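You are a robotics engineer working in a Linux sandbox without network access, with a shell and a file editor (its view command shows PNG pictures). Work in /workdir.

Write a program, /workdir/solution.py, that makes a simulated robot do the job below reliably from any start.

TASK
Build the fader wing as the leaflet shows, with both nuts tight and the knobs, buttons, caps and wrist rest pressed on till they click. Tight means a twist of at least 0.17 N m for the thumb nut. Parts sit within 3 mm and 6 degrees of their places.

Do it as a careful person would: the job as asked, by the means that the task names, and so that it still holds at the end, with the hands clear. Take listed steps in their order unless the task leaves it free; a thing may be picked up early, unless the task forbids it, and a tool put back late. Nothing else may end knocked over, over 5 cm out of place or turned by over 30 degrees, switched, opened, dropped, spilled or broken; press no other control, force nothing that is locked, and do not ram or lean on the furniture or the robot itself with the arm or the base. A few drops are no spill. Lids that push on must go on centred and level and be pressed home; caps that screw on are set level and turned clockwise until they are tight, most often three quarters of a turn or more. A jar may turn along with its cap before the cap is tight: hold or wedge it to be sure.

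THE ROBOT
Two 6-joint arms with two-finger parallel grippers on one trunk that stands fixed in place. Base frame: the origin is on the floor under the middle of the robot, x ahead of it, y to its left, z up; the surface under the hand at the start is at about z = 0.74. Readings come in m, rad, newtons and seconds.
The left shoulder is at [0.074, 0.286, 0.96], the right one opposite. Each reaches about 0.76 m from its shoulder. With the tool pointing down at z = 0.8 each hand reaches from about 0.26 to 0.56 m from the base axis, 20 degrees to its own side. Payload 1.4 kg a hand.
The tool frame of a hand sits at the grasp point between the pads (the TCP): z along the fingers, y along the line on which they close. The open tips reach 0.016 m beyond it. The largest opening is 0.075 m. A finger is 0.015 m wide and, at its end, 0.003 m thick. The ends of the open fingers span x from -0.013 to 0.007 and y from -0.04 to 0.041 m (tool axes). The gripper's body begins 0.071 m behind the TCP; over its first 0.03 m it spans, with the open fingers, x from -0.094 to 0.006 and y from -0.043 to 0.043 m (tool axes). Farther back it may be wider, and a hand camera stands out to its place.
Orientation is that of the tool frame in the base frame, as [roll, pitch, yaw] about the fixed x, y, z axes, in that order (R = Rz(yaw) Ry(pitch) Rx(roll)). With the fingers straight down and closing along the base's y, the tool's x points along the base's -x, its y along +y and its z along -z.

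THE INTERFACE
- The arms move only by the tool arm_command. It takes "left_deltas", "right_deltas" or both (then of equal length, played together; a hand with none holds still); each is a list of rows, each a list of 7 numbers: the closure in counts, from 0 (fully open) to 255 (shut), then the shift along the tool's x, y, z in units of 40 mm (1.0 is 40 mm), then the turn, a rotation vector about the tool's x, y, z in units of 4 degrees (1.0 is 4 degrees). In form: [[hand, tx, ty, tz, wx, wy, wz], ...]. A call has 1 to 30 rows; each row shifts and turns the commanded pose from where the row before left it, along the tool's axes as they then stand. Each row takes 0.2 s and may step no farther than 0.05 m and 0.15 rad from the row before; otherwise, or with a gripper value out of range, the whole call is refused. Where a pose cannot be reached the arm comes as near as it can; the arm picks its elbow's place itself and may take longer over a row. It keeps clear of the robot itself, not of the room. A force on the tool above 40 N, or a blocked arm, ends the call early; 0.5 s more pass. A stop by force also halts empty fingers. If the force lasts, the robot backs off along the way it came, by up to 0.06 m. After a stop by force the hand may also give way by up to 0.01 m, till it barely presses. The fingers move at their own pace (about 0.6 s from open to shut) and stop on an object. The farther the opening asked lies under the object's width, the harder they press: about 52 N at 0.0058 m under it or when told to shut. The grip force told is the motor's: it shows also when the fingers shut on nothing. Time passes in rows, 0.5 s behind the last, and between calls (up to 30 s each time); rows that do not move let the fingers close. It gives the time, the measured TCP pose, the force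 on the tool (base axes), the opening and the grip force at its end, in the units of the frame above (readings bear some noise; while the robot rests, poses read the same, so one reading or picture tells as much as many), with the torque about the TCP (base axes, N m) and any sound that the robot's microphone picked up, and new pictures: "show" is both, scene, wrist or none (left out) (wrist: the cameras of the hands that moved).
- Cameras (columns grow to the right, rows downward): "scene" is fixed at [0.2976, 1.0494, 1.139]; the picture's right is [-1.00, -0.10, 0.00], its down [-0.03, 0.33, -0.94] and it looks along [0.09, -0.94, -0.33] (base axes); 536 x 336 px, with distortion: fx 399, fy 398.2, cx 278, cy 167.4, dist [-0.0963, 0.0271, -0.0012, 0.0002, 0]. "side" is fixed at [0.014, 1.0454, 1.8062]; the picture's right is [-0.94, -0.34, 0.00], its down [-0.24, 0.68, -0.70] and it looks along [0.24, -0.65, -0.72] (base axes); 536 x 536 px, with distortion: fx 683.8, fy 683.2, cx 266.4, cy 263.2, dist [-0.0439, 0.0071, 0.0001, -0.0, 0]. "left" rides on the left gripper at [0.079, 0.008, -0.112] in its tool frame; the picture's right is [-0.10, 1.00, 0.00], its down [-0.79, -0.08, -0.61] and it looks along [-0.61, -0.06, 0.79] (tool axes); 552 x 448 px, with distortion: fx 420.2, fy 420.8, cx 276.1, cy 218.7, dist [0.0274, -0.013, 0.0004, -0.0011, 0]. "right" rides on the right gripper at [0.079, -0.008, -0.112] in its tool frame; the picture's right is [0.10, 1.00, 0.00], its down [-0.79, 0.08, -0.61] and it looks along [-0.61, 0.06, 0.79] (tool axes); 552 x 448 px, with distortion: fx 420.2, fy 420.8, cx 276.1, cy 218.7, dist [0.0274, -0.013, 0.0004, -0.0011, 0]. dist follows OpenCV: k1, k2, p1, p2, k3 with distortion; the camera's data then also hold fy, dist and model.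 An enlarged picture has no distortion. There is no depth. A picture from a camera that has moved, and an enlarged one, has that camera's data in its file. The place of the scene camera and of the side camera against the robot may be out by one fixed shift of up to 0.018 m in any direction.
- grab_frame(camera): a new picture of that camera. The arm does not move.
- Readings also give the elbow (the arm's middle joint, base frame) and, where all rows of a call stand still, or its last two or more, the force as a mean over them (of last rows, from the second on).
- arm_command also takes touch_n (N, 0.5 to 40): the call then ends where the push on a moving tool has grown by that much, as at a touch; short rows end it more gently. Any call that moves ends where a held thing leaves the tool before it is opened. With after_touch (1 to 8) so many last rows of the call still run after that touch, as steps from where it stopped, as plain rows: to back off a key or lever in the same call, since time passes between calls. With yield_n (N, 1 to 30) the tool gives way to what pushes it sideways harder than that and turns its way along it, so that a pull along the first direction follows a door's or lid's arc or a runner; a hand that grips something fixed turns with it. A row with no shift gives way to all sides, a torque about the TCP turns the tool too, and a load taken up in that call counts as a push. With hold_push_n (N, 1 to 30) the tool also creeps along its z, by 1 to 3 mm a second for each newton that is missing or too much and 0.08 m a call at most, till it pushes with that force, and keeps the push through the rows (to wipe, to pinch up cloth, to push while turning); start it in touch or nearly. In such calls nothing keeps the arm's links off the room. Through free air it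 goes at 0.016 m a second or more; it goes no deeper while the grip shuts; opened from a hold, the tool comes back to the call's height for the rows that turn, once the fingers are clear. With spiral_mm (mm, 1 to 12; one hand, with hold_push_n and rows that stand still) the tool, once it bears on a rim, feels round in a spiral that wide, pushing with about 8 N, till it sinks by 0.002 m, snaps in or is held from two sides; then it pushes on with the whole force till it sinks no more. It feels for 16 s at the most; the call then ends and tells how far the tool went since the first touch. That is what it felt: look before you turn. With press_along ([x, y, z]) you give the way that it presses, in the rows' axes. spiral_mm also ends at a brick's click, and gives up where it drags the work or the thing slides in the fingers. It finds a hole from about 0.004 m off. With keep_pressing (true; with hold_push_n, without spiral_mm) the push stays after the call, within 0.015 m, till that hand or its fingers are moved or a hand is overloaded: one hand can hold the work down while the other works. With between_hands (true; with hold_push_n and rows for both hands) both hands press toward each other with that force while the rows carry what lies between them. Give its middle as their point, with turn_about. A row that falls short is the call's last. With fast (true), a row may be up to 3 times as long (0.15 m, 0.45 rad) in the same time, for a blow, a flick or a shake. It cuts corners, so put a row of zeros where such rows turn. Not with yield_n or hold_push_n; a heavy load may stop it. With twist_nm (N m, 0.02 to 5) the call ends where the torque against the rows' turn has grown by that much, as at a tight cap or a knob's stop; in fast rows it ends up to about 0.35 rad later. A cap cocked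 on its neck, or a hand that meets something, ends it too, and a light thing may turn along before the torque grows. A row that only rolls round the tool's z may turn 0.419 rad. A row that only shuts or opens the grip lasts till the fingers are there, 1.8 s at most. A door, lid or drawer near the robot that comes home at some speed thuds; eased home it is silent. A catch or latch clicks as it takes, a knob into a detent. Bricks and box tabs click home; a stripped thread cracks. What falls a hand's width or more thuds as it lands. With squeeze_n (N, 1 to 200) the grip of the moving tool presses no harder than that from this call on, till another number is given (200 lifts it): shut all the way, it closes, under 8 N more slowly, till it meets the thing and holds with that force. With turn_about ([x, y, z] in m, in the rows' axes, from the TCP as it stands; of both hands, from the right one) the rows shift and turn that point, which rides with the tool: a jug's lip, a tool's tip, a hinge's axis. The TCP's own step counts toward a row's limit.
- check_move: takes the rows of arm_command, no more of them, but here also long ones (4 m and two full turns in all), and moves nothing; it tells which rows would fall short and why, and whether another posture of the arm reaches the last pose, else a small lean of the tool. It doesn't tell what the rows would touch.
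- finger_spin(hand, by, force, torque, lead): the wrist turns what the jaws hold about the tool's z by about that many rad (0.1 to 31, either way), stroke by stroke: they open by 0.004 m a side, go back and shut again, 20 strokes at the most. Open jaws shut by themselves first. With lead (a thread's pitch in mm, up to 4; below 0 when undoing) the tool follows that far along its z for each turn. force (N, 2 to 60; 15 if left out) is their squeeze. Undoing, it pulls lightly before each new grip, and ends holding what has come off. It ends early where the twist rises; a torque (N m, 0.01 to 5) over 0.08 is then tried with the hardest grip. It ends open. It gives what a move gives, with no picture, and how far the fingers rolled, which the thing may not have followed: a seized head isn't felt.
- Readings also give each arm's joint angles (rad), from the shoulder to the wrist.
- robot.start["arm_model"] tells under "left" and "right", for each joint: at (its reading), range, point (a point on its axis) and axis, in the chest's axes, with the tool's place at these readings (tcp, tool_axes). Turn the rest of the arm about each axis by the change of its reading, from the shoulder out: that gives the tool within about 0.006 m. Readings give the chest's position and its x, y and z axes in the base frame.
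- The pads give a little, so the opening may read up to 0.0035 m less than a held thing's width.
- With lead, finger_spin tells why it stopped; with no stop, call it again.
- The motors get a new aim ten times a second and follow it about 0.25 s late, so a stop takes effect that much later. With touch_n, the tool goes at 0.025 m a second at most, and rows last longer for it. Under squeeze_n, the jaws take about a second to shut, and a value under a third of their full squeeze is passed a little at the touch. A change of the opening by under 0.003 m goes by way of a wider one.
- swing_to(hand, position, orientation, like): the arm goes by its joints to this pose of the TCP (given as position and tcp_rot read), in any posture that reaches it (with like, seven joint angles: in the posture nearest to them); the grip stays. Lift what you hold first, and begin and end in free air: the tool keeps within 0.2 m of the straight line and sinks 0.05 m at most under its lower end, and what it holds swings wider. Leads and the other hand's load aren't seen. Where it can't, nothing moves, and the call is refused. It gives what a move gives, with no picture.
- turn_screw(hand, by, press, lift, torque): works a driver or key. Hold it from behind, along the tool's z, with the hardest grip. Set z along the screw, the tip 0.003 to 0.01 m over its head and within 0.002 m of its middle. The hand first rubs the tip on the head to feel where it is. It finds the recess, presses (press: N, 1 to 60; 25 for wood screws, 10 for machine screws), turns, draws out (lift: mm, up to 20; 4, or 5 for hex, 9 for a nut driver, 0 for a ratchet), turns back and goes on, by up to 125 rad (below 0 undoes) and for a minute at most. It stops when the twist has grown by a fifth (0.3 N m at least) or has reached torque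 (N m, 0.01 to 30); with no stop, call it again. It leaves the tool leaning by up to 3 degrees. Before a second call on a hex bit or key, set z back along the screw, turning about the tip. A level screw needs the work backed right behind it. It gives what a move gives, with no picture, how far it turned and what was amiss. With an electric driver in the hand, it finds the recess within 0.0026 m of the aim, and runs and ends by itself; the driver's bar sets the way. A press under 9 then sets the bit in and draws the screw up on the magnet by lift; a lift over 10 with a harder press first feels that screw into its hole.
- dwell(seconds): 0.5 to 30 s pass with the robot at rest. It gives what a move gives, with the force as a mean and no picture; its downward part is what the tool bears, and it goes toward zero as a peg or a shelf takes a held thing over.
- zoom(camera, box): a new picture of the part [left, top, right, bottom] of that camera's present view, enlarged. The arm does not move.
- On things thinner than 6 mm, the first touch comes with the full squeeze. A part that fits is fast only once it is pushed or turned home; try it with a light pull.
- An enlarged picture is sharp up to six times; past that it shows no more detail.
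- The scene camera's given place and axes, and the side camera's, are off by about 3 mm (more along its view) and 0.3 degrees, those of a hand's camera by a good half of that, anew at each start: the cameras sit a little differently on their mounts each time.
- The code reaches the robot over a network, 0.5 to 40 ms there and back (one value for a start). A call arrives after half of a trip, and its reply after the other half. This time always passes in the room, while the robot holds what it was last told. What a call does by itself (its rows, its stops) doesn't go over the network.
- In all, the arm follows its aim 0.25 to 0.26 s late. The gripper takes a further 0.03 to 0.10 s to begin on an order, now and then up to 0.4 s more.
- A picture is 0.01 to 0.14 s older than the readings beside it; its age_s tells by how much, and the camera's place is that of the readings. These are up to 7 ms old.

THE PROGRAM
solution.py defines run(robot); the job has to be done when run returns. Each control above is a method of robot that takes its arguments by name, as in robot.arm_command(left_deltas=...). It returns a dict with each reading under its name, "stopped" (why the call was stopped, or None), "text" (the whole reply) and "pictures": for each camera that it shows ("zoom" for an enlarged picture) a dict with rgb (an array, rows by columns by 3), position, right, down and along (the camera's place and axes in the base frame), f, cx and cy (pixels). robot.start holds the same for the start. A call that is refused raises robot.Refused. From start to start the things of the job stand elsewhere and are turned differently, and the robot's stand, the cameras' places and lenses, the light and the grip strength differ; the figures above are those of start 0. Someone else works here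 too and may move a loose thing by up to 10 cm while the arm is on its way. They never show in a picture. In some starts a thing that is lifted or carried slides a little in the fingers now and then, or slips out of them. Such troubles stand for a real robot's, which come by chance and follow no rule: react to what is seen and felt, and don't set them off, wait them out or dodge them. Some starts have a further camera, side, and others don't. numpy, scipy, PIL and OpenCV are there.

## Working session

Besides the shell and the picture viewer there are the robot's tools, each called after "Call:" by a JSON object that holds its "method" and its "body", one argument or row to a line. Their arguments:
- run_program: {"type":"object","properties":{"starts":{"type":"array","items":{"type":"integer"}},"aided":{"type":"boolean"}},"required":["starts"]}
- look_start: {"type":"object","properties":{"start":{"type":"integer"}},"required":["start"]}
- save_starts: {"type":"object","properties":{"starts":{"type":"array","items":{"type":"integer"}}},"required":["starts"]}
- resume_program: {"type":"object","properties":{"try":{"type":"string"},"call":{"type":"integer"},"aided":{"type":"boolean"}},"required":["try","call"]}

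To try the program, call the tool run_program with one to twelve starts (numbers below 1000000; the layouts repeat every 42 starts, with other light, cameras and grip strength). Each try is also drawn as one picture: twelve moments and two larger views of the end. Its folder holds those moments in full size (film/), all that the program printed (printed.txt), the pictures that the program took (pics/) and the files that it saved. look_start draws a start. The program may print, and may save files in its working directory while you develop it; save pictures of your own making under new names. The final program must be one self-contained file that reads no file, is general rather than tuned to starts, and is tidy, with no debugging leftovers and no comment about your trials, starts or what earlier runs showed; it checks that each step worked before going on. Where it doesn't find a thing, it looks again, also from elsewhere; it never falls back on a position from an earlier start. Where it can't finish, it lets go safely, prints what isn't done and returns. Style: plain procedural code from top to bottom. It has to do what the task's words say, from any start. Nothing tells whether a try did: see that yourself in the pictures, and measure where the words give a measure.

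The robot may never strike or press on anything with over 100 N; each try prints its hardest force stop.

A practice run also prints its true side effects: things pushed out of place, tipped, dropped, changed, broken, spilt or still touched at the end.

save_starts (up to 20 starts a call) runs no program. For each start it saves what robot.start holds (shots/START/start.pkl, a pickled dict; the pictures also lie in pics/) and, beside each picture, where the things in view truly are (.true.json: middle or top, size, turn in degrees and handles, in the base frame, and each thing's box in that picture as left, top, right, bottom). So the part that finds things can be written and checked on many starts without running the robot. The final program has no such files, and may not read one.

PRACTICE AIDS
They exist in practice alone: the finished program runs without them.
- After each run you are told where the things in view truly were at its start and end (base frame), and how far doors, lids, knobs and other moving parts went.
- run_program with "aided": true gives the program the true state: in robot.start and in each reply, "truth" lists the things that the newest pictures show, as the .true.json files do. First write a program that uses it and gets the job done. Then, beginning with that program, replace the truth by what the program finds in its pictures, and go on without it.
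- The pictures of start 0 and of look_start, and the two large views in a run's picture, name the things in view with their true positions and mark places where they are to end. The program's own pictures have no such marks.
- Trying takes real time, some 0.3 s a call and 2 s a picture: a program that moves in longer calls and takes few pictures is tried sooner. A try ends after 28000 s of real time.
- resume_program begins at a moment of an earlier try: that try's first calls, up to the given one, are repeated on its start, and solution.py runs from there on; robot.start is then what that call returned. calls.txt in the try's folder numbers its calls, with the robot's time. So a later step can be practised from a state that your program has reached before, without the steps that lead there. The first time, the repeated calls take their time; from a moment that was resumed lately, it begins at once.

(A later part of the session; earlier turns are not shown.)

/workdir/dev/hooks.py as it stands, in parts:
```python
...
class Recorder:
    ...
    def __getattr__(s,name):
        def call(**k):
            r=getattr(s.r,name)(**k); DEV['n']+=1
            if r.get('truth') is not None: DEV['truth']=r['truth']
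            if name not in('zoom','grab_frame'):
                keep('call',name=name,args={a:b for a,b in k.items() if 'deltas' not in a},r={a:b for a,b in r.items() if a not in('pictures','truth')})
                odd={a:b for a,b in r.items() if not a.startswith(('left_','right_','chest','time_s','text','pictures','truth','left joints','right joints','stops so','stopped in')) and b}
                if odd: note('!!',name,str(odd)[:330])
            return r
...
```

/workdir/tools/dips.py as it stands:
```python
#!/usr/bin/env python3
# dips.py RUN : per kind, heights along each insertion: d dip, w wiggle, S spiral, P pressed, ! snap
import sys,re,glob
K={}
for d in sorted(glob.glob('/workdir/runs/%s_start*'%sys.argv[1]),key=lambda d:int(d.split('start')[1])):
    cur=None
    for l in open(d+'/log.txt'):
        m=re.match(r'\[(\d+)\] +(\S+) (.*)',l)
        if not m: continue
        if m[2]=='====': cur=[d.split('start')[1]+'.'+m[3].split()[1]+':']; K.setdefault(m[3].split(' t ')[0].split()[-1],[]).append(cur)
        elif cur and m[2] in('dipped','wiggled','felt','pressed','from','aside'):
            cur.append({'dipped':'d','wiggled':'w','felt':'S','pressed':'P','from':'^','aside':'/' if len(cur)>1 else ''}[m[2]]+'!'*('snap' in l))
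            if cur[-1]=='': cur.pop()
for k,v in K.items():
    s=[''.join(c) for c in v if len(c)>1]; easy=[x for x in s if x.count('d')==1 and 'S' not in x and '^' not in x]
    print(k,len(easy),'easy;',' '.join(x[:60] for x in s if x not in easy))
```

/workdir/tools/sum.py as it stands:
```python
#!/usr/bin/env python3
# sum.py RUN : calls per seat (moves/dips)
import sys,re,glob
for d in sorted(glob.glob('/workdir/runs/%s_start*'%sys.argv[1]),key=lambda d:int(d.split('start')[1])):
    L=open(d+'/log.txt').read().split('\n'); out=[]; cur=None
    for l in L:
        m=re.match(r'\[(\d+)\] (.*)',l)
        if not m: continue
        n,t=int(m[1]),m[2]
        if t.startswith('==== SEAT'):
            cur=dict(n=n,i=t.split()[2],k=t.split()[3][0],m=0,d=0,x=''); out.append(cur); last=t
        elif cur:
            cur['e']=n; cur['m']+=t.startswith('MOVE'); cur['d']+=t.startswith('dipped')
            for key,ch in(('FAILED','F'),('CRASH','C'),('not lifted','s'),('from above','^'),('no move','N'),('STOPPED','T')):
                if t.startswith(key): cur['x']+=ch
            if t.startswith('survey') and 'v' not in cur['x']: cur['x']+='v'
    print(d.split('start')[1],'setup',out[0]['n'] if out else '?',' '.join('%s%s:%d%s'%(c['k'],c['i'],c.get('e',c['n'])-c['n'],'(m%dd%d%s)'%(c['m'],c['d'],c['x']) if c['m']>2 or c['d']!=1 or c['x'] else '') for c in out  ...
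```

Call:
{"method": "run_program", "body": {
  "starts": [2,5,6,8,11,12,16,17,18,19]
}}

```text
start 2: the program ran to its end; ended at 2769 s after 1486 calls; force stops 2, the hardest at 40 N; side effects: none; picture: runs/023_start2/film.png
truly, at the start (base frame, m): fader wing chassis middle [0.39, 0.18, 0.775], turned -90.0 degrees; face plate middle [0.424, 0.45, 0.758], turned -90.0 degrees; motor fader middle [0.475, 0.005, 0.768], turned -88.0 degrees; motor fader middle [0.579, -0.121, 0.748], turned 175.0 degrees; motor fader middle [0.475, -0.105, 0.768], turned -89.0 degrees; motor fader middle [0.261, -0.268, 0.763], turned -13.0 degrees; wrist rest middle [0.271, 0.45, 0.759], turned -90.0 degrees; fader cap middle [0.201, -0.067, 0.747], turned -60.0 degrees; mute button middle [0.214, -0.154, 0.746], turned 139.0 degrees; green knob middle [0.199, 0.157, 0.749], turned -146.0 degrees; fader cap middle [0.392, -0.267, 0.747], turned 75.0 degrees; mute button middle [0.2, 0.034, 0.746], turned -74.0 degrees; red knob middle [0.466, -0.149, 0.758], turned 105.0 degrees; fader cap middle [0.472, -0.272, 0.747], turned -123.0 degrees; mute button middle [0.272, -0.182, 0.755], turned -177.0 degrees; blue knob middle [0.206, -0.115, 0.749], turned 149.0 degrees
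truly, at the end (base frame, m): fader wing chassis middle [0.39, 0.18, 0.775], turned -90.0 degrees; face plate middle [0.405, 0.18, 0.791], turned -90.0 degrees; motor fader middle [0.36, 0.234, 0.778], turned -90.0 degrees; motor fader middle [0.36, 0.126, 0.778], turned -90.0 degrees; motor fader middle [0.36, 0.198, 0.778], turned -90.0 degrees; motor fader middle [0.36, 0.162, 0.778], turned -90.0 degrees; wrist rest middle [0.279, 0.18, 0.78], turned 90.0 degrees; fader cap middle [0.344, 0.234, 0.794], turned -90.0 degrees; mute button middle [0.453, 0.126, 0.792], turned 89.0 degrees; green knob middle [0.199, 0.157, 0.749], turned -146.0 degrees; fader cap middle [0.344, 0.198, 0.794], turned -91.0 degrees; mute button middle [0.2, 0.034, 0.746], turned -74.0 degrees; red knob middle [0.489, 0.234, 0.795], turned 109.0 degrees; fader cap middle [0.344, 0.162, 0.794], turned 89.0 degrees; mute button middle [0.453, 0.234, 0.792], turned -90.0 degrees; blue knob middle [0.489, 0.126, 0.795], turned 8.0 degrees
failed button
failed green knob

start 5: the program ran to its end; ended at 2507 s after 1393 calls; force stops 1, the hardest at 40 N; side effects: none; picture: runs/023_start5/film.png
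truly, at the start (base frame, m): fader wing chassis middle [0.44, 0.28, 0.775], turned -90.0 degrees; face plate middle [0.474, 0.55, 0.758], turned -90.0 degrees; motor fader middle [0.525, 0.105, 0.768], turned -88.0 degrees; motor fader middle [0.525, 0.05, 0.768], turned -93.0 degrees; motor fader middle [0.362, -0.069, 0.768], turned -112.0 degrees; motor fader middle [0.257, -0.098, 0.759], turned 9.0 degrees; wrist rest middle [0.291, 0.596, 0.759], turned 91.0 degrees; fader cap middle [0.612, 0.02, 0.747], turned -166.0 degrees; mute button middle [0.373, 0.105, 0.755], turned -84.0 degrees; green knob middle [0.492, -0.171, 0.749], turned -75.0 degrees; fader cap middle [0.363, -0.177, 0.747], turned 90.0 degrees; mute button middle [0.251, 0.263, 0.746], turned 155.0 degrees; red knob middle [0.588, -0.036, 0.758], turned 123.0 degrees; fader cap middle [0.488, -0.05, 0.756], turned 174.0 degrees; mute button middle [0.525, -0.086, 0.755], turned 9.0 degrees; blue knob middle [0.371, -0.138, 0.748], turned -175.0 degrees
truly, at the end (base frame, m): fader wing chassis middle [0.44, 0.28, 0.775], turned -90.0 degrees; face plate middle [0.455, 0.28, 0.791], turned -90.0 degrees; motor fader middle [0.41, 0.298, 0.778], turned -90.0 degrees; motor fader middle [0.409, 0.262, 0.778], turned -90.0 degrees; motor fader middle [0.41, 0.334, 0.778], turned -90.0 degrees; motor fader middle [0.409, 0.226, 0.778], turned -90.0 degrees; wrist rest middle [0.329, 0.28, 0.78], turned -90.0 degrees; fader cap middle [0.612, 0.02, 0.747], turned -166.0 degrees; mute button middle [0.503, 0.334, 0.792], turned 0.0 degrees; green knob middle [0.539, 0.262, 0.795], turned -126.0 degrees; fader cap middle [0.394, 0.298, 0.794], turned -90.0 degrees; mute button middle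 [0.503, 0.298, 0.792], turned -180.0 degrees; red knob middle [0.539, 0.334, 0.795], turned -74.0 degrees; fader cap middle [0.394, 0.334, 0.794], turned -90.0 degrees; mute button middle [0.503, 0.262, 0.792], turned 0.0 degrees; blue knob middle [0.539, 0.226, 0.795], turned 49.0 degrees
failed nut
failed cap

start 6: the program ran to its end; ended at 2407 s after 1362 calls; force stops 0; side effects: none; picture: runs/023_start6/film.png
truly, at the start (base frame, m): fader wing chassis middle [0.44, 0.28, 0.775], turned -90.0 degrees; face plate middle [0.474, 0.55, 0.758], turned -90.0 degrees; motor fader middle [0.525, 0.105, 0.768], turned -88.0 degrees; motor fader middle [0.525, 0.05, 0.768], turned -93.0 degrees; motor fader middle [0.525, -0.142, 0.764], turned 54.0 degrees; motor fader middle [0.525, -0.06, 0.768], turned -92.0 degrees; wrist rest middle [0.264, 0.576, 0.755], turned -88.0 degrees; fader cap middle [0.269, 0.068, 0.747], turned -2.0 degrees; mute button middle [0.262, 0.137, 0.746], turned -170.0 degrees; green knob middle [0.318, -0.098, 0.758], turned -176.0 degrees; fader cap middle [0.27, -0.089, 0.752], turned -121.0 degrees; mute button middle [0.688, -0.014, 0.746], turned 120.0 degrees; red knob middle [0.586, -0.003, 0.758], turned -92.0 degrees; fader cap middle [0.406, -0.161, 0.747], turned -96.0 degrees; mute button middle [0.267, 0.285, 0.748], turned 115.0 degrees; blue knob middle [0.271, -0.177, 0.749], turned -97.0 degrees
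truly, at the end (base frame, m): fader wing chassis middle [0.44, 0.28, 0.775], turned -90.0 degrees; face plate middle [0.455, 0.28, 0.791], turned -90.0 degrees; motor fader middle [0.409, 0.334, 0.778], turned -90.0 degrees; motor fader middle [0.41, 0.298, 0.778], turned -90.0 degrees; motor fader middle [0.409, 0.226, 0.778], turned -90.0 degrees; motor fader middle [0.409, 0.262, 0.778], turned -90.0 degrees; wrist rest middle [0.329, 0.28, 0.78], turned 90.0 degrees; fader cap middle [0.394, 0.298, 0.794], turned 90.0 degrees; mute button middle [0.503, 0.298, 0.792], turned -90.0 degrees; green knob middle [0.539, 0.262, 0.795], turned -114.0 degrees; fader cap middle [0.393, 0.226, 0.794], turned -91.0 degrees; mute button middle [0.706, -0.018, 0.746], turned 122.0 degrees; red knob middle [0.539, 0.334, 0.795], turned -69.0 degrees; fader cap middle [0.393, 0.262, 0.794], turned 90.0 degrees; mute button middle [0.503, 0.262, 0.792], turned 179.0 degrees; blue knob middle [0.539, 0.226, 0.795], turned -21.0 degrees
failed button

start 8: the program ran to its end; ended at 2763 s after 1530 calls; force stops 2, the hardest at 40 N; side effects: none; picture: runs/023_start8/film.png
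truly, at the start (base frame, m): fader wing chassis middle [0.39, 0.18, 0.775], turned -90.0 degrees; face plate middle [0.425, 0.45, 0.758], turned -90.0 degrees; motor fader middle [0.413, -0.294, 0.759], turned 146.0 degrees; motor fader middle [0.475, -0.05, 0.768], turned -93.0 degrees; motor fader middle [0.475, -0.105, 0.768], turned -89.0 degrees; motor fader middle [0.475, -0.16, 0.768], turned -92.0 degrees; wrist rest middle [0.248, 0.531, 0.759], turned 96.0 degrees; fader cap middle [0.375, 0.005, 0.756], turned -95.0 degrees; mute button middle [0.541, 0.123, 0.755], turned -132.0 degrees; green knob middle [0.232, 0.296, 0.758], turned 133.0 degrees; fader cap middle [0.264, -0.207, 0.756], turned 167.0 degrees; mute button middle [0.219, -0.196, 0.748], turned 116.0 degrees; red knob middle [0.487, -0.201, 0.758], turned -32.0 degrees; fader cap middle [0.3, -0.246, 0.747], turned -153.0 degrees; mute button middle [0.201, 0.11, 0.746], turned 55.0 degrees; blue knob middle [0.231, -0.264, 0.749], turned -69.0 degrees
truly, at the end (base frame, m): fader wing chassis middle [0.39, 0.18, 0.775], turned -90.0 degrees; face plate middle [0.404, 0.181, 0.791], turned -90.0 degrees; motor fader middle [0.36, 0.126, 0.778], turned -90.0 degrees; motor fader middle [0.36, 0.234, 0.778], turned -90.0 degrees; motor fader middle [0.36, 0.162, 0.778], turned -90.0 degrees; motor fader middle [0.36, 0.198, 0.778], turned -90.0 degrees; wrist rest middle [0.241, 0.183, 0.759], turned -89.0 degrees; fader cap middle [0.344, 0.234, 0.794], turned -91.0 degrees; mute button middle [0.541, 0.123, 0.755], turned -132.0 degrees; green knob middle [0.489, 0.162, 0.795], turned 145.0 degrees; fader cap middle [0.344, 0.198, 0.794], turned -91.0 degrees; mute button middle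 [0.272, -0.003, 0.755], turned -26.0 degrees; red knob middle [0.489, 0.234, 0.795], turned 100.0 degrees; fader cap middle [0.344, 0.162, 0.794], turned 90.0 degrees; mute button middle [0.453, 0.198, 0.792], turned -1.0 degrees; blue knob middle [0.489, 0.126, 0.795], turned 140.0 degrees
failed button
failed button
failed wrist rest

start 11: the program ran to its end; ended at 3832 s after 2135 calls; force stops 1, the hardest at 40 N; side effects: none; picture: runs/023_start11/film.png
truly, at the start (base frame, m): fader wing chassis middle [0.44, 0.18, 0.775], turned -90.0 degrees; face plate middle [0.475, 0.45, 0.758], turned -90.0 degrees; motor fader middle [0.525, 0.005, 0.768], turned -88.0 degrees; motor fader middle [0.525, -0.05, 0.768], turned -93.0 degrees; motor fader middle [0.525, -0.105, 0.768], turned -89.0 degrees; motor fader middle [0.622, -0.173, 0.765], turned -104.0 degrees; wrist rest middle [0.321, 0.45, 0.759], turned -90.0 degrees; fader cap middle [0.509, -0.199, 0.756], turned -2.0 degrees; mute button middle [0.523, -0.288, 0.746], turned -54.0 degrees; green knob middle [0.462, -0.252, 0.749], turned 15.0 degrees; fader cap middle [0.262, -0.031, 0.746], turned 134.0 degrees; mute button middle [0.348, -0.299, 0.746], turned 128.0 degrees; red knob middle [0.423, -0.239, 0.748], turned 175.0 degrees; fader cap middle [0.253, -0.214, 0.747], turned 83.0 degrees; mute button middle [0.618, -0.116, 0.748], turned 58.0 degrees; blue knob middle [0.584, -0.24, 0.748], turned -2.0 degrees
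truly, at the end (base frame, m): fader wing chassis middle [0.44, 0.18, 0.775], turned -90.0 degrees; face plate middle [0.454, 0.18, 0.791], turned -90.0 degrees; motor fader middle [0.409, 0.234, 0.778], turned -90.0 degrees; motor fader middle [0.41, 0.198, 0.778], turned -90.0 degrees; motor fader middle [0.409, 0.162, 0.778], turned -90.0 degrees; motor fader middle [0.41, 0.126, 0.778], turned -90.0 degrees; wrist rest middle [0.297, 0.181, 0.759], turned 90.0 degrees; fader cap middle [0.393, 0.162, 0.794], turned 90.0 degrees; mute button middle [0.503, 0.198, 0.792], turned -90.0 degrees; green knob middle [0.539, 0.162, 0.795], turned 95.0 degrees; fader cap middle [0.394, 0.126, 0.794], turned 90.0 degrees; mute button middle [0.503, 0.234, 0.792], turned 90.0 degrees; red knob middle [0.539, 0.234, 0.795], turned 15.0 degrees; fader cap middle [0.393, 0.234, 0.794], turned 90.0 degrees; mute button middle [0.503, 0.162, 0.792], turned -90.0 degrees; blue knob middle [0.539, 0.126, 0.795], turned -122.0 degrees
failed wrist rest

start 12: the program ran to its end; ended at 3141 s after 1692 calls; force stops 0; side effects: none; picture: runs/023_start12/film.png
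truly, at the start (base frame, m): fader wing chassis middle [0.39, 0.13, 0.775], turned -90.0 degrees; face plate middle [0.425, 0.4, 0.758], turned -90.0 degrees; motor fader middle [0.475, -0.045, 0.768], turned -88.0 degrees; motor fader middle [0.475, -0.1, 0.768], turned -93.0 degrees; motor fader middle [0.475, -0.155, 0.768], turned -89.0 degrees; motor fader middle [0.49, -0.306, 0.764], turned -173.0 degrees; wrist rest middle [0.271, 0.4, 0.759], turned -90.0 degrees; fader cap middle [0.21, -0.018, 0.746], turned 5.0 degrees; mute button middle [0.2, 0.03, 0.746], turned 142.0 degrees; green knob middle [0.208, 0.195, 0.749], turned -39.0 degrees; fader cap middle [0.221, -0.258, 0.752], turned 91.0 degrees; mute button middle [0.223, -0.322, 0.746], turned -143.0 degrees; red knob middle [0.214, 0.121, 0.749], turned 74.0 degrees; fader cap middle [0.376, -0.348, 0.747], turned 25.0 degrees; mute button middle [0.387, -0.248, 0.755], turned 12.0 degrees; blue knob middle [0.446, -0.295, 0.749], turned -77.0 degrees
truly, at the end (base frame, m): fader wing chassis middle [0.39, 0.13, 0.775], turned -90.0 degrees; face plate middle [0.405, 0.129, 0.791], turned -90.0 degrees; motor fader middle [0.36, 0.184, 0.778], turned -90.0 degrees; motor fader middle [0.36, 0.148, 0.778], turned -90.0 degrees; motor fader middle [0.302, -0.006, 0.757], turned 116.0 degrees; motor fader middle [0.31, -0.046, 0.757], turned 113.0 degrees; wrist rest middle [0.271, 0.4, 0.759], turned -90.0 degrees; fader cap middle [0.21, -0.018, 0.746], turned 5.0 degrees; mute button middle [0.453, 0.112, 0.792], turned -179.0 degrees; green knob middle [0.208, 0.195, 0.749], turned -39.0 degrees; fader cap middle [0.22, -0.258, 0.752], turned 90.0 degrees; mute button middle [0.453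, 0.076, 0.792], turned 180.0 degrees; red knob middle [0.214, 0.121, 0.749], turned 74.0 degrees; fader cap middle [0.376, -0.348, 0.747], turned 25.0 degrees; mute button middle [0.453, 0.184, 0.792], turned -180.0 degrees; blue knob middle [0.354, -0.325, 0.749], turned -113.0 degrees
failed fader
failed fader

start 16: the program ran to its end; ended at 3325 s after 2206 calls; force stops 2, the hardest at 40 N; side effects: none; picture: runs/023_start16/film.png
truly, at the start (base frame, m): fader wing chassis middle [0.44, 0.13, 0.775], turned -90.0 degrees; face plate middle [0.475, 0.4, 0.758], turned -90.0 degrees; motor fader middle [0.525, -0.045, 0.768], turned -88.0 degrees; motor fader middle [0.525, -0.1, 0.768], turned -93.0 degrees; motor fader middle [0.637, -0.153, 0.759], turned -9.0 degrees; motor fader middle [0.555, -0.294, 0.765], turned 16.0 degrees; wrist rest middle [0.321, 0.4, 0.759], turned -90.0 degrees; fader cap middle [0.466, -0.233, 0.756], turned 41.0 degrees; mute button middle [0.254, -0.08, 0.746], turned -172.0 degrees; green knob middle [0.29, 0.226, 0.758], turned -115.0 degrees; fader cap middle [0.425, -0.1, 0.756], turned -86.0 degrees; mute button middle [0.273, -0.337, 0.746], turned 77.0 degrees; red knob middle [0.29, 0.123, 0.758], turned 20.0 degrees; fader cap middle [0.263, -0.225, 0.747], turned 87.0 degrees; mute button middle [0.269, 0.056, 0.75], turned 11.0 degrees; blue knob middle [0.374, -0.334, 0.749], turned -65.0 degrees
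truly, at the end (base frame, m): fader wing chassis middle [0.44, 0.13, 0.775], turned -90.0 degrees; face plate middle [0.455, 0.129, 0.791], turned -90.0 degrees; motor fader middle [0.41, 0.112, 0.778], turned -90.0 degrees; motor fader middle [0.41, 0.184, 0.778], turned -90.0 degrees; motor fader middle [0.41, 0.076, 0.778], turned -90.0 degrees; motor fader middle [0.41, 0.148, 0.778], turned -90.0 degrees; wrist rest middle [0.321, 0.4, 0.759], turned -90.0 degrees; fader cap middle [0.466, -0.233, 0.756], turned 41.0 degrees; mute button middle [0.503, 0.184, 0.792], turned 0.0 degrees; green knob middle [0.29, 0.226, 0.758], turned -115.0 degrees; fader cap middle [0.425, -0.1, 0.756], turned -86.0 degrees; mute button middle [0.503, 0.112, 0.792], turned 90.0 degrees; red knob middle [0.539, 0.184, 0.795], turned -89.0 degrees; fader cap middle [0.263, -0.225, 0.747], turned 87.0 degrees; mute button middle [0.503, 0.076, 0.792], turned 90.0 degrees; blue knob middle [0.374, -0.334, 0.749], turned -65.0 degrees
failed nut

start 17: the program ran to its end; ended at 3407 s after 1896 calls; force stops 2, the hardest at 40 N; side effects: none; picture: runs/023_start17/film.png
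truly, at the start (base frame, m): fader wing chassis middle [0.39, 0.23, 0.775], turned -90.0 degrees; face plate middle [0.424, 0.5, 0.758], turned -90.0 degrees; motor fader middle [0.475, 0.055, 0.768], turned -88.0 degrees; motor fader middle [0.475, 0.0, 0.768], turned -93.0 degrees; motor fader middle [0.475, -0.055, 0.768], turned -89.0 degrees; motor fader middle [0.432, -0.231, 0.759], turned -16.0 degrees; wrist rest middle [0.221, 0.506, 0.757], turned -99.0 degrees; fader cap middle [0.223, 0.046, 0.753], turned -72.0 degrees; mute button middle [0.212, -0.003, 0.746], turned 91.0 degrees; green knob middle [0.216, -0.043, 0.749], turned -29.0 degrees; fader cap middle [0.434, -0.132, 0.756], turned 133.0 degrees; mute button middle [0.544, 0.204, 0.755], turned 124.0 degrees; red knob middle [0.201, 0.24, 0.749], turned -154.0 degrees; fader cap middle [0.279, -0.224, 0.747], turned -121.0 degrees; mute button middle [0.605, -0.078, 0.746], turned 135.0 degrees; blue knob middle [0.295, -0.159, 0.758], turned 120.0 degrees
truly, at the end (base frame, m): fader wing chassis middle [0.39, 0.23, 0.775], turned -90.0 degrees; face plate middle [0.405, 0.23, 0.791], turned -90.0 degrees; motor fader middle [0.36, 0.284, 0.778], turned -90.0 degrees; motor fader middle [0.36, 0.248, 0.778], turned -90.0 degrees; motor fader middle [0.36, 0.212, 0.778], turned -90.0 degrees; motor fader middle [0.36, 0.176, 0.778], turned -90.0 degrees; wrist rest middle [0.234, 0.226, 0.759], turned 93.0 degrees; fader cap middle [0.344, 0.176, 0.794], turned -90.0 degrees; mute button middle [0.453, 0.212, 0.792], turned 0.0 degrees; green knob middle [0.489, 0.212, 0.795], turned -135.0 degrees; fader cap middle [0.344, 0.284, 0.794], turned 90.0 degrees; mute button middle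 [0.453, 0.284, 0.792], turned 90.0 degrees; red knob middle [0.489, 0.284, 0.795], turned -91.0 degrees; fader cap middle [0.344, 0.212, 0.794], turned -90.0 degrees; mute button middle [0.453, 0.176, 0.792], turned -90.0 degrees; blue knob middle [0.489, 0.176, 0.795], turned 169.0 degrees
failed wrist rest

start 18: the program ran to its end; ended at 4563 s after 2773 calls; force stops 1, the hardest at 40 N; side effects: none; picture: runs/023_start18/film.png
truly, at the start (base frame, m): fader wing chassis middle [0.39, 0.18, 0.775], turned -90.0 degrees; face plate middle [0.425, 0.45, 0.758], turned -90.0 degrees; motor fader middle [0.198, 0.019, 0.748], turned -160.0 degrees; motor fader middle [0.478, -0.265, 0.764], turned 22.0 degrees; motor fader middle [0.475, -0.105, 0.768], turned -89.0 degrees; motor fader middle [0.475, -0.16, 0.768], turned -92.0 degrees; wrist rest middle [0.208, 0.477, 0.75], turned -87.0 degrees; fader cap middle [0.236, 0.164, 0.756], turned 81.0 degrees; mute button middle [0.542, 0.228, 0.755], turned 106.0 degrees; green knob middle [0.53, -0.057, 0.758], turned 1.0 degrees; fader cap middle [0.334, -0.299, 0.747], turned 3.0 degrees; mute button middle [0.54, 0.002, 0.755], turned 56.0 degrees; red knob middle [0.208, -0.183, 0.748], turned -87.0 degrees; fader cap middle [0.2, -0.138, 0.747], turned 87.0 degrees; mute button middle [0.205, -0.09, 0.746], turned -151.0 degrees; blue knob middle [0.378, -0.239, 0.749], turned -74.0 degrees
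truly, at the end (base frame, m): fader wing chassis middle [0.39, 0.18, 0.775], turned -90.0 degrees; face plate middle [0.404, 0.179, 0.791], turned -90.0 degrees; motor fader middle [0.339, -0.059, 0.757], turned 133.0 degrees; motor fader middle [0.36, 0.162, 0.778], turned -90.0 degrees; motor fader middle [0.36, 0.198, 0.778], turned -90.0 degrees; motor fader middle [0.36, 0.234, 0.778], turned -90.0 degrees; wrist rest middle [0.208, 0.477, 0.75], turned -87.0 degrees; fader cap middle [0.344, 0.234, 0.794], turned 91.0 degrees; mute button middle [0.542, 0.228, 0.755], turned 106.0 degrees; green knob middle [0.489, 0.162, 0.795], turned -4.0 degrees; fader cap middle [0.344, 0.162, 0.794], turned -90.0 degrees; mute button middle [0.453, 0.234, 0.792], turned 89.0 degrees; red knob middle [0.489, 0.234, 0.795], turned 63.0 degrees; fader cap middle [0.345, 0.128, 0.792], turned 90.0 degrees; mute button middle [0.453, 0.162, 0.792], turned -90.0 degrees; blue knob middle [0.489, 0.126, 0.795], turned -155.0 degrees
failed fader
failed button
failed cap

start 19: the program ran to its end; ended at 2657 s after 1547 calls; force stops 1, the hardest at 40 N; side effects: none; picture: runs/023_start19/film.png
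truly, at the start (base frame, m): fader wing chassis middle [0.44, 0.18, 0.775], turned -90.0 degrees; face plate middle [0.475, 0.45, 0.758], turned -90.0 degrees; motor fader middle [0.525, 0.005, 0.768], turned -88.0 degrees; motor fader middle [0.346, -0.248, 0.748], turned -63.0 degrees; motor fader middle [0.525, -0.105, 0.768], turned -89.0 degrees; motor fader middle [0.566, -0.172, 0.768], turned 111.0 degrees; wrist rest middle [0.321, 0.45, 0.759], turned -90.0 degrees; fader cap middle [0.675, -0.102, 0.747], turned 0.0 degrees; mute button middle [0.373, 0.005, 0.755], turned -84.0 degrees; green knob middle [0.249, -0.204, 0.749], turned -101.0 degrees; fader cap middle [0.301, -0.167, 0.756], turned -83.0 degrees; mute button middle [0.355, -0.277, 0.746], turned 154.0 degrees; red knob middle [0.26, 0.239, 0.749], turned -169.0 degrees; fader cap middle [0.252, 0.034, 0.747], turned -116.0 degrees; mute button middle [0.615, -0.062, 0.748], turned -116.0 degrees; blue knob middle [0.247, -0.033, 0.749], turned 13.0 degrees
truly, at the end (base frame, m): fader wing chassis middle [0.44, 0.18, 0.775], turned -90.0 degrees; face plate middle [0.455, 0.18, 0.791], turned -90.0 degrees; motor fader middle [0.41, 0.234, 0.778], turned -90.0 degrees; motor fader middle [0.41, 0.126, 0.778], turned -90.0 degrees; motor fader middle [0.41, 0.198, 0.778], turned -90.0 degrees; motor fader middle [0.41, 0.162, 0.778], turned -90.0 degrees; wrist rest middle [0.329, 0.18, 0.78], turned 90.0 degrees; fader cap middle [0.394, 0.126, 0.794], turned 90.0 degrees; mute button middle [0.503, 0.234, 0.792], turned -90.0 degrees; green knob middle [0.539, 0.162, 0.795], turned -34.0 degrees; fader cap middle [0.394, 0.198, 0.794], turned -90.0 degrees; mute button middle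 [0.503, 0.162, 0.792], turned 180.0 degrees; red knob middle [0.539, 0.234, 0.795], turned -106.0 degrees; fader cap middle [0.394, 0.234, 0.794], turned -90.0 degrees; mute button middle [0.503, 0.126, 0.792], turned -90.0 degrees; blue knob middle [0.539, 0.126, 0.795], turned 179.0 degrees
```

```bash
cd /workdir && python tools/sum.py 023; cat tools/seat.sh
```

```text
2 setup 212 f0:154(m2d6) f1:62 f2:71(m3d1sv) f3:105(m5d1v) p4:37 n5:143 n6:149(m3d1v) b7:39 b8:51(m5d1) b9:47(m6d0vF) b10:33 r11:60 y12:53 g13:8(m8d0F) b14:33 c15:31 c16:48 c17:59 c18:56 w19:33 | t 2710 cpu 144 wall 3067 MB 231
5 setup 211 f0:36 f1:65 f2:29 f3:60 p4:88(m2d2) n5:139 n6:166(m3d0NvNF) b7:55(m1d2) b8:35 b9:56 b10:34 r11:74(m2d2) y12:37 g13:54 b14:61 c15:33 c16:32 c17:47 c18:36(m4d0vF) w19:43(m1d1^) | t 2427 cpu 144 wall 2446 MB 223
6 setup 219 f0:37 f1:39 f2:59 f3:53 p4:41 n5:112 n6:146 b7:33 b8:29 b9:113(m6d1v) b10:59(m5d0vF) r11:65 y12:68 g13:34 b14:40 c15:39(m1d2) c16:25 c17:54 c18:47 w19:48(m1d1^) | t 2322 cpu 133 wall 2491 MB 231
8 setup 197 f0:104(m1d5) f1:61 f2:57 f3:49 p4:36 n5:119 n6:138 b7:51 b8:37 b9:36(m6d0vF) b10:62(m7d0vF) r11:56 y12:33 g13:83(m2d2^) b14:63 c15:27 c16:36 c17:58 c18:56 w19:171(m8d1^^^F) | t 2480 cpu 138 wall 2879 MB 229
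11 setup 234 f0:44 f1:44 f2:69 f3:56 p4:116(m3d3) n5:156 n6:147 b7:56 b8:52 b9:95(m5d1) b10:59 r11:59 y12:183(m4d1v) g13:56 b14:60 c15:36 c16:63 c17:58 c18:70(m3d1) w19:420(m5d1^^^vNF) | t 3015 cpu 166 wall 3337 MB 243
12 setup 214 f0:111(m1d5) f1:153(m2d6) f2:482(m5d0vF) f3:109(m7d0svF) p4:37 n5:144 n6:142 b7:54 b8:54 b9:91(m5d1) b10:98(m2d3v) r11:0(m0d0T) | t 3131 cpu 225 wall 3816 MB 191
16 setup 226 f0:67 f1:62 f2:70 f3:57 p4:34 n5:147 n6:854(m4d0vF) b7:95(m1d4) b8:111(m2d4) b9:60 b10:50 r11:28 y12:342(m6d1v) g13:0(m0d0T) | t 3316 cpu 248 wall 3815 MB 199
17 setup 203 f0:80 f1:37 f2:90(m1d3) f3:105(m4d1v) p4:38 n5:142 n6:338(m6d1v) b7:155(m2d1v) b8:57 b9:32 b10:60 r11:37 y12:32 g13:43 b14:27 c15:35 c16:66 c17:48 c18:48 w19:221(m6d1^^^NvF) | t 2996 cpu 165 wall 3263 MB 219
18 setup 218 f0:52 f1:57 f2:63 f3:38(m8d0F) p4:36 n5:170 n6:141 b7:82(m4d3v) b8:79(m3d1v^) b9:61(m4d1v) b10:48(m4d0vF) r11:116(m4d1) y12:34 g13:63 b14:63 c15:39 c16:60 c17:63 c18:1288(m3d2^^vF) w19:0(m0d0T) | t 4549 cpu 400 wall 4683 MB 227
19 setup 402 f0:29 f1:76(m2d2) f2:57 f3:96(m4d1v) p4:34 n5:141 n6:154 b7:25 b8:50 b9:48 b10:82(m3d1) r11:38 y12:65 g13:34 b14:30 c15:31 c16:26 c17:36 c18:50 w19:41(m1d1^) | t 2582 cpu 185 wall 2922 MB 225
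#!/bin/bash
# seat.sh RUN SEATNO [width] [all]
f=$(ls -d /workdir/runs/$1)/log.txt
awk -v s=$2 '/==== SEAT/{on=($4==s)} on' $f | { if [ -z "$4" ]; then grep -v '^    \.\.'; else cat; fi; } | sed -E 's/ +/ /g; s/\[ /[/g; s/([0-9]\.[0-9]{2})[0-9]/\1/g' | cut -c1-${3:-130}
```

```bash
cd /workdir && python tools/dips.py 023 | cut -c1-200 | head -60
```

```text
fader 31 easy; 2.0:dwwwdwwwSdwwwSdwwwSdwwwS/dww 8.0:dwwwdwwwSdwwwSdwwwSdww 12.0:dwwwdwwwSdwwwSdwwwSdwwww 12.1:dwwwdwwwSdwwwSdwwwSdwwwS/dww 17.2:dwwwdwwwSdwww 19.1:dwwwdww
plate 8 easy; 5.4:dwwdwww 11.4:dwwdwwwdww
nut 18 easy; 
button 29 easy; 5.7:dwwwdwwwS! 12.10:dwwwdwwwSdwPP! 16.7:dwwwdwwwSdwwwSdwPPPP 16.8:dwwwdwwwSdwwwSdwPP! 18.7:dwwwdwwwSdwwP! 18.8:dwPPPP^P!
knob 31 easy; 5.11:dwwwdwPP! 8.13:dwPPPP^PPPPdwPP!
cap 29 easy; 6.15:dwwwdwP! 18.18:dwPPPP^PPPPdwPPPP^PPPP
rest 1 easy; 5.19:dwPPPP^P! 6.19:dwPPPP^PP! 8.19:dwPPPP^PPPP^PPPP^PPPP 11.19:dwPPPP^PPPP^PPPP^PPPP 17.19:dwPPPP^PPPP^PPPP^PPPP 19.19:dwPPPP^P!
```

```bash
cd /workdir && tools/seat.sh 023_start12 0 110 | head -60; echo; tools/seat.sh 023_start6 0 110 | head -20
```

```text
[214] ==== SEAT 0 fader t 263.80 cpu 42.97 wall 385.89 MB 180
[214] MOVE fader left seat_goals 0.77 [469.9 -33.3 749. ] z [0.3 0. -0.9]
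[221] locate fader 0.95 [-4. 0.4 -0.1 0.2 0. 0.4] tilt 0
[221] sag 0.06
[225] grip 1.15 opening 33.40 width 14.80 15.40
[230] chassis 0.80 [-0.6 0.2 0.3 -0.1 -1. 0.7]
[231] held 0.82 [-1.9 0.4 0.8 0.8 17.9 1.7] width 14.80
[234] chassis 0.80 [-0.1 -1. 0.3 0.1 -0.3 -2.7]
[246] heel in [4.1 0.5 4.9 3.1 -33. 2.5]
[247] dipped 0 [-0.3 0.4 4. 4.5 -27.1 -1. ]
[248] wiggled [1.3 0.4 4.9 9.2 -17.3 -1.2] 
[249] wiggled [1.7 -0.2 5.1 9.7 -15.3 -7.4] 
[250] wiggled [2.7 -0.4 5.5 9.5 -15.4 -10.3] 
[252] chassis 0.80 [0.2 0.8 0.2 -0.2 -0.3 2.5]
[253] held 0.82 [-0.1 0.1 0.1 -3.6 -4.7 1.1] width 14.80
[256] chassis 0.80 [0.3 0.2 -0.2 0.4 0.6 0.1]
[260] heel in [3.5 0.2 4.7 5.6 -35.2 -0.7]
[261] dipped 1 [0.2 -0. 3.6 3.8 -34.3 -3.3]
[262] wiggled [2.2 -0.6 5.1 5.2 -17.3 -0.4] 
[263] wiggled [2.5 0.3 5.1 6.2 -16.6 -5. ] 
[264] wiggled [3. 0.4 5.2 5.1 -16.5 -8.3] 
[265] !! arm_command {'the left tool went since the first touch': [0.008, -0.009, -0.006]}
[266] felt [4.4 -1.3 4.9 28.3 -26.4 -2.1] 
[268] chassis 0.79 [-0.2 -0.1 -0. -0.3 -0.5 0. ]
[269] held 0.86 [-0.3 -0. 0.2 2.1 -8.2 0.5] width 14.80
[275] chassis 0.81 [0.7 0.7 0. -0.1 0.8 2.4]
[281] heel in [2.9 -0. 4.9 2.5 -31.2 -0.8]
[282] dipped 2 [0.3 0.1 4. 2.3 -27.1 -0.8]
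[283] wiggled [2.1 -0.1 5. 5.5 -15.8 -0.9] 
[284] wiggled [2.3 0.2 5.4 7.1 -13.7 -2.2] 
[285] wiggled [2.7 -0.7 5.4 6.9 -13.5 -10. ] 
[286] !! arm_command {'the left tool went since the first touch': [0.007, 0.005, 0.00]}
[287] felt [3. 0.4 6.8 5.1 -104.8 8.4] 
[289] chassis 0.78 [-0.8 -0.9 0.2 -0.1 -0.7 -2.2]
[290] held 0.84 [-0.2 -0. -0.1 1.4 -16. -0.2] width 14.80
[293] chassis 0.79 [0.6 0.1 0. 0.8 0.2 -0.2]
[296] heel in [2.9 -1. 4.6 5.6 -31.5 -6.5]
[297] dipped 3 [-0.4 -0.1 3.7 2.6 -24.9 -3.8]
[298] wiggled [1.3 -0. 4.8 5.2 -14.5 -1.2] 
[299] wiggled [2. 0.7 5.1 5.7 -12.3 -5. ] 
[300] wiggled [2.8 0.2 5.3 4.3 -12.2 -11.1] 
[301] !! arm_command {'the left tool went since the first touch': [0.002, -0.00, -0.006]}
[302] felt [3.4 -1.5 5.1 34.2 -16.6 -4. ] 
[304] chassis 0.80 [-0.1 -0.2 -0.1 -0.8 -0.5 0.3]
[305] held 0.81 [-0.4 0. 0.1 -2.2 -14.5 -0.2] width 14.80
[308] chassis 0.80 [-0.1 -0.1 -0. 0.4 0.5 -1.1]
[314] heel in [-0.4 -0.9 2.4 -0.3 -20.7 -4.8]
[315] dipped 4 [-1.5 -0.2 1.7 -0.3 -14.8 -4.1]
[316] wiggled [-0.2 -0.9 1.5 4.1 -5.3 -6.8] 
[317] wiggled [0.1 -0.7 1.6 3.7 -3.6 -4.3] 
[318] wiggled [0.1 -0.8 1.5 3.6 -3.5 -6.7] 
[319] wiggled [0.1 -1. 1.4 3.2 -1.4 -7.7] 
[325] chassis 0.75 [0.2 0.9 0.3 -1.5 -0.7 0.4]
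[325] inspect 0.84 [-0.2 -0.2 0.3 -9.9 -1.2 -2. ]
[325] off [0.3 0.3 0.4] True

[219] ==== SEAT 0 fader t 332.10 cpu 49.64 wall 346.00 MB 180
[219] MOVE fader left seat_goals 0.41 [521.7 107.4 749. ] z [0.2 0. -1. ]
[226] locate fader 0.98 [-1.7 -1.9 -0. -0.1 -0. 3. ] tilt 0
[226] sag 0.01
[230] grip 0.22 opening 33.40 width 15.10 15.40
[234] chassis 0.80 [-0.7 -0. -0.5 -0.5 -0.8 0. ]
[235] held 0.83 [-2.1 0.5 0.8 -8.9 6.3 7. ] width 15.10
[238] chassis 0.82 [0.5 0.2 -0. 0.2 0.8 0.5]
[247] heel in [0.2 0.1 3.9 1.1 -21.9 -4.2]
[248] dipped 0 [-2. -0.7 1.7 0.4 -19.8 -6.1]
[249] wiggled [0.4 -0.9 0.7 0.4 -4.9 -6.8] 
[250] wiggled [0.5 -0.5 0.7 0.4 -5. -6.3] 
[256] chassis 0.75 [0.5 0.3 -0.1 -3.1 -0.8 -1.5]
[256] inspect 0.90 [-0.2 -0.2 0.3 -16.4 0.3 0.9]
[256] off [0.2 0.4 0.4] True
```

```bash
cd /workdir && tools/seat.sh 023_start8 19 110 | head -42; echo; tools/seat.sh 023_start19 19 110 | tail -18; tools/seat.sh 023_start2 19 110 | tail -12
```

```text
[1359] ==== SEAT 19 wrist rest t 2480.40 cpu 138.77 wall 2879.41 MB 229
[1359] MOVE wrist rest left seat_goals 0.25 [251.3 527.9 749.1] z [-0. -0. -1.]
[1361] !! arm_command {'head pan, tilt': [0.28, 1.12]}
[1362] !! swing_to {'head pan, tilt': [0.28, 1.12]}
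[1363] locate wrist rest 1.02 [-0.2 2.7 -0.7 0. -0.1 -0.1] tilt 0
[1363] sag 0.70
[1364] !! arm_command {'head pan, tilt': [0.28, 1.12]}
[1365] !! arm_command {'head pan, tilt': [0.28, 1.12]}
[1366] !! arm_command {'head pan, tilt': [0.28, 1.12]}
[1367] !! arm_command {'head pan, tilt': [0.28, 1.12]}
[1367] grip 0.90 opening 44.00 width 25.20 26.00
[1368] !! arm_command {'head pan, tilt': [0.28, 1.12]}
[1369] !! arm_command {'head pan, tilt': [0.28, 1.12]}
[1370] !! arm_command {'head pan, tilt': [0.28, 1.12]}
[1371] !! swing_to {'head pan, tilt': [0.28, 1.12]}
[1372] chassis 0.74 [-0.9 -1.6 1.7 0.4 0.5 5.5]
[1373] held 0.99 [-0. 0.3 0.1 -0.7 1.9 1.6] width 25.20
[1374] !! arm_command {'head pan, tilt': [0.28, 1.12]}
[1375] !! arm_command {'head pan, tilt': [0.28, 1.12]}
[1376] !! arm_command {'head pan, tilt': [0.28, 1.12]}
[1377] !! arm_command {'head pan, tilt': [0.28, 1.12]}
[1378] !! arm_command {'head pan, tilt': [0.28, 1.12]}
[1379] chassis 0.70 [0.4 1.6 -0. 0.6 0.4 3.8]
[1380] !! arm_command {'head pan, tilt': [0.28, 1.12]}
[1381] !! arm_command {'head pan, tilt': [0.28, 1.12]}
[1382] !! arm_command {'head pan, tilt': [0.28, 1.12]}
[1383] !! arm_command {'head pan, tilt': [0.28, 1.12]}
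[1384] !! arm_command {'head pan, tilt': [0.28, 1.12]}
[1385] !! arm_command {'head pan, tilt': [0.28, 1.12]}
[1386] !! arm_command {'head pan, tilt': [0.28, 1.12]}
[1387] !! arm_command {'head pan, tilt': [0.28, 1.12]}
[1388] !! arm_command {'head pan, tilt': [0.28, 1.12]}
[1389] !! arm_command {'head pan, tilt': [0.28, 1.12]}
[1390] !! arm_command {'head pan, tilt': [0.28, 1.12]}
[1390] dipped 0 [-1.6 1.7 4.8 13.7 20.6 2.1]
[1391] !! arm_command {'head pan, tilt': [0.28, 1.12]}
[1391] wiggled [-2.2 0. 3.3 5.9 18.4 -1.7] 
[1392] !! arm_command {'head pan, tilt': [0.28, 1.12]}
[1393] !! arm_command {'head pan, tilt': [0.28, 1.12]}
[1393] pressed 6 [-2.2 0.1 3.1 3.7 17.6 1.3] 
[1394] !! arm_command {'head pan, tilt': [0.28, 1.12]}
[1394] pressed 13 [-1.9 0.6 2.5 2.6 19.6 5. ] 

[1518] chassis 0.77 [-0.5 -1. 1.9 0.4 0.6 4. ]
[1519] held 0.98 [0.6 -0.2 -0.1 3. 4.5 -0.4] width 25.20
[1522] chassis 0.76 [0.7 0.4 0. 0.4 0.3 0.5]
[1524] dipped 0 [-1.8 1.3 4.2 13.8 22. -0.2]
[1525] wiggled [0.2 1.2 2.5 8.9 9.9 6.4] 
[1526] pressed 6 [-0.2 -0.1 1.9 8.1 11.8 3.7] 
[1527] pressed 13 [-0.2 0.2 1.4 6. 11.8 4.8] 
[1528] pressed 20 [-0.9 -0.3 0.7 6.1 12.8 3.5] 
[1529] pressed 28 [-3. 0.4 -1.1 6.1 18.6 2.6] 
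[1530] !! arm_command {'stopped': 'stopped in row 1 (left hand): the force on the tool passed its limit at 40 
[1536] chassis 0.87 [-1.1 0.7 1.1 1. 0.1 0.5]
[1536] inspect 1.00 [0.2 -0. -1.2 -0.4 8.4 -2. ]
[1539] from above
[1540] !! arm_command {'heard': 'snap'}
[1540] pressed 6 [-1.2 -1.5 -0.3 -0.1 10.5 -2. ] snap
[1545] chassis 0.70 [0.6 -0.1 0.4 0.7 0.1 1.1]
[1545] inspect 1.00 [-0.1 -0. -1.8 1.4 -2.8 -3.5]
[1545] off [0. 0. 0.] True
[1461] grip 0.67 opening 44.00 width 25.30 26.00
[1466] chassis 0.71 [1.1 0.7 1.2 0.2 0.5 5.9]
[1467] held 0.94 [-1.8 -0.1 3.4 -7.7 0.6 0.7] width 25.10
[1470] chassis 0.76 [0.4 0.1 -0.8 0.6 0.3 0. ]
[1474] dipped 0 [-1.9 1.3 5.4 16.7 25. -0.6]
[1475] wiggled [0.9 -0.9 3.7 5.9 8.3 0.7] 
[1477] pressed 6 [0.1 -1. 2.9 -3.8 0.7 2.6] 
[1478] !! arm_command {'heard': 'snap'}
[1478] pressed 13 [-0.8 -1.6 -5.4 -4.2 12.4 0. ] snap
[1484] chassis 0.80 [-1.9 1.6 0.9 0.7 0.2 0.3]
[1484] inspect 0.97 [0.1 -0. -2.2 -0.9 3.5 -0.4]
[1484] off [0. 0. 0.] True
```

```bash
cd /workdir && sed -i "s/'stops so','stopped in'/'stops so','stopped in','head pan'/" dev/hooks.py && sed -i "s/on' \$f |/on' \$f | grep -v \"{'head pan, tilt': [^']*}\" |/" tools/seat.sh && tools/seat.sh 023_start8 19 120 | sed -n 9,62p
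```

```text
[1390] dipped 0 [-1.6 1.7 4.8 13.7 20.6 2.1]
[1391] wiggled [-2.2 0. 3.3 5.9 18.4 -1.7] 
[1393] pressed 6 [-2.2 0.1 3.1 3.7 17.6 1.3] 
[1394] pressed 13 [-1.9 0.6 2.5 2.6 19.6 5. ] 
[1395] pressed 20 [-2.2 0.5 2.1 2.6 20.5 3.9] 
[1396] pressed 28 [-5. 1.6 0.4 7.5 27.3 1.9] 
[1402] chassis 0.74 [-1. 0. 0.8 0.2 -0.1 -1.3]
[1402] inspect 0.90 [0.2 -0.1 3.2 -4.9 9.7 -1.2]
[1405] from above
[1406] pressed 6 [-2.4 -3.1 -0.6 -10.6 16.7 -0.7] 
[1407] pressed 13 [-7.9 -3.6 -15.1 -21.3 39.7 -1.8] 
[1408] pressed 20 [-8.7 -3.9 -20.9 -18.4 42.3 -4.1] 
[1409] pressed 28 [-9.6 -2.5 -22.5 -14.7 49.1 -0.9] 
[1412] from above
[1413] pressed 6 [-0.6 -2.7 -0. -13.6 15.1 0.3] 
[1414] pressed 13 [-4.9 -5. -12.7 -32.6 33.5 -2.1] 
[1415] pressed 20 [-8.5 -3.4 -20.7 -29. 47.6 1.6] 
[1416] pressed 28 [-10.6 -2.6 -23.2 -20.2 56.6 3.3] 
[1419] from above
[1420] pressed 6 [-1.9 -0.2 -2.8 -0.6 17.9 -0.9] 
[1421] pressed 13 [-5.8 2. -18.2 0.7 33.5 1.7] 
[1422] !! arm_command {'stopped': 'stopped in row 4 (left hand): the force on the tool passed its limit at 40 N (the rea
[1423] pressed 20 [-7.1 3.3 -20. 4.7 39.6 4.7] 
[1424] pressed 28 [-7.8 2.3 -22. 4.5 40.4 1.7] 
[1429] chassis 0.76 [0.7 -0.1 0.5 0.6 -0.2 -3.7]
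[1429] inspect 0.99 [0.2 0. -0.5 4.6 7.2 4. ]
[1429] off [0.7 0.1 1.1] False
[1432] chassis again 0.88 [-0.1 0.7 0.3 -1.6 -0.9 -0.8]
[1432] MOVE wrist rest left board_goals 1.86 [279.6 177.9 768.8] z [0.3 0. -1. ]
[1436] chassis 0.76 [0.7 -1.8 1.3 0.4 0.2 -2.7]
[1436] locate wrist rest 0.00 [-3.5 -9.1 3.9 3.7 242.6 1.4] tilt 14
[1436] on chassis 0.96 [-3.3 0.9 5. 7. 181.3 2.5]
[1442] grip 0.42 opening 48.20 width 0.00 26.00
[1444] MOVE wrist rest left seat_goals 2.33 [277.1 177.3 773.7] z [-0.2 0. -1. ]
[1448] chassis 0.70 [-1.4 0.3 0.5 0.4 0.3 -0.2]
[1448] locate wrist rest 0.00 [12.4 5.2 10.1 -11.7 -188.5 -3.6] tilt 0
[1448] on chassis 0.56 [12.3 5.1 10.1 -11.2 -179.7 -3.8]
[1453] grip 0.28 opening 44.00 width 0.00 26.00
[1455] MOVE wrist rest left seat_goals 0.54 [288. 182.7 783.8] z [-0. -0.1 -1. ]
[1459] chassis 0.80 [1. 0.1 0.9 0.6 0.1 3. ]
[1459] locate wrist rest 0.00 [-6.6 -5.1 -13.8 -0.5 -9. -0.7] tilt 0
[1459] on chassis 0.95 [-6.2 -5.2 -13.3 5.9 -33.2 -3.7]
[1464] chassis 0.84 [0.9 2.2 1.9 -1.3 0.8 3.4]
[1464] locate wrist rest 0.00 [-3.7 -16.4 14.8 -6.3 24.3 -0.6] tilt 0
[1464] on chassis 1.00 [-3.7 -17.4 15.4 -1.8 24.6 -0.1]
[1468] chassis 0.77 [-1.2 -1.8 1.7 0.3 0.1 -5.2]
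[1468] locate wrist rest 0.00 [2.7 16.1 -13.9 -46. 5. 7.2] tilt 2
[1468] on chassis 0.83 [2.7 17.6 -12.8 -52.3 11.5 7.1]
[1472] grip 0.82 opening 44.00 width 0.00 26.00
[1474] MOVE wrist rest left seat_goals 0.96 [281.4 178.1 773.1] z [-0. -0.2 -1. ]
[1478] chassis 0.78 [1.2 1.6 1.7 -0.7 0. 7.4]
[1478] locate wrist rest 0.00 [-2.2 -5.7 10.7 65.9 39.2 -8.8] tilt 3
[1478] on chassis 0.97 [-2.2 -5.4 11.5 55.6 31.4 -9.7]
[1484] grip 2.34 opening 44.00 width 0.00 26.00
```

```bash
cd /workdir && python dev/show.py 3 0.8 023_8:1379,1402,1429,1436,1448,1459
```

```text
(no output)
```

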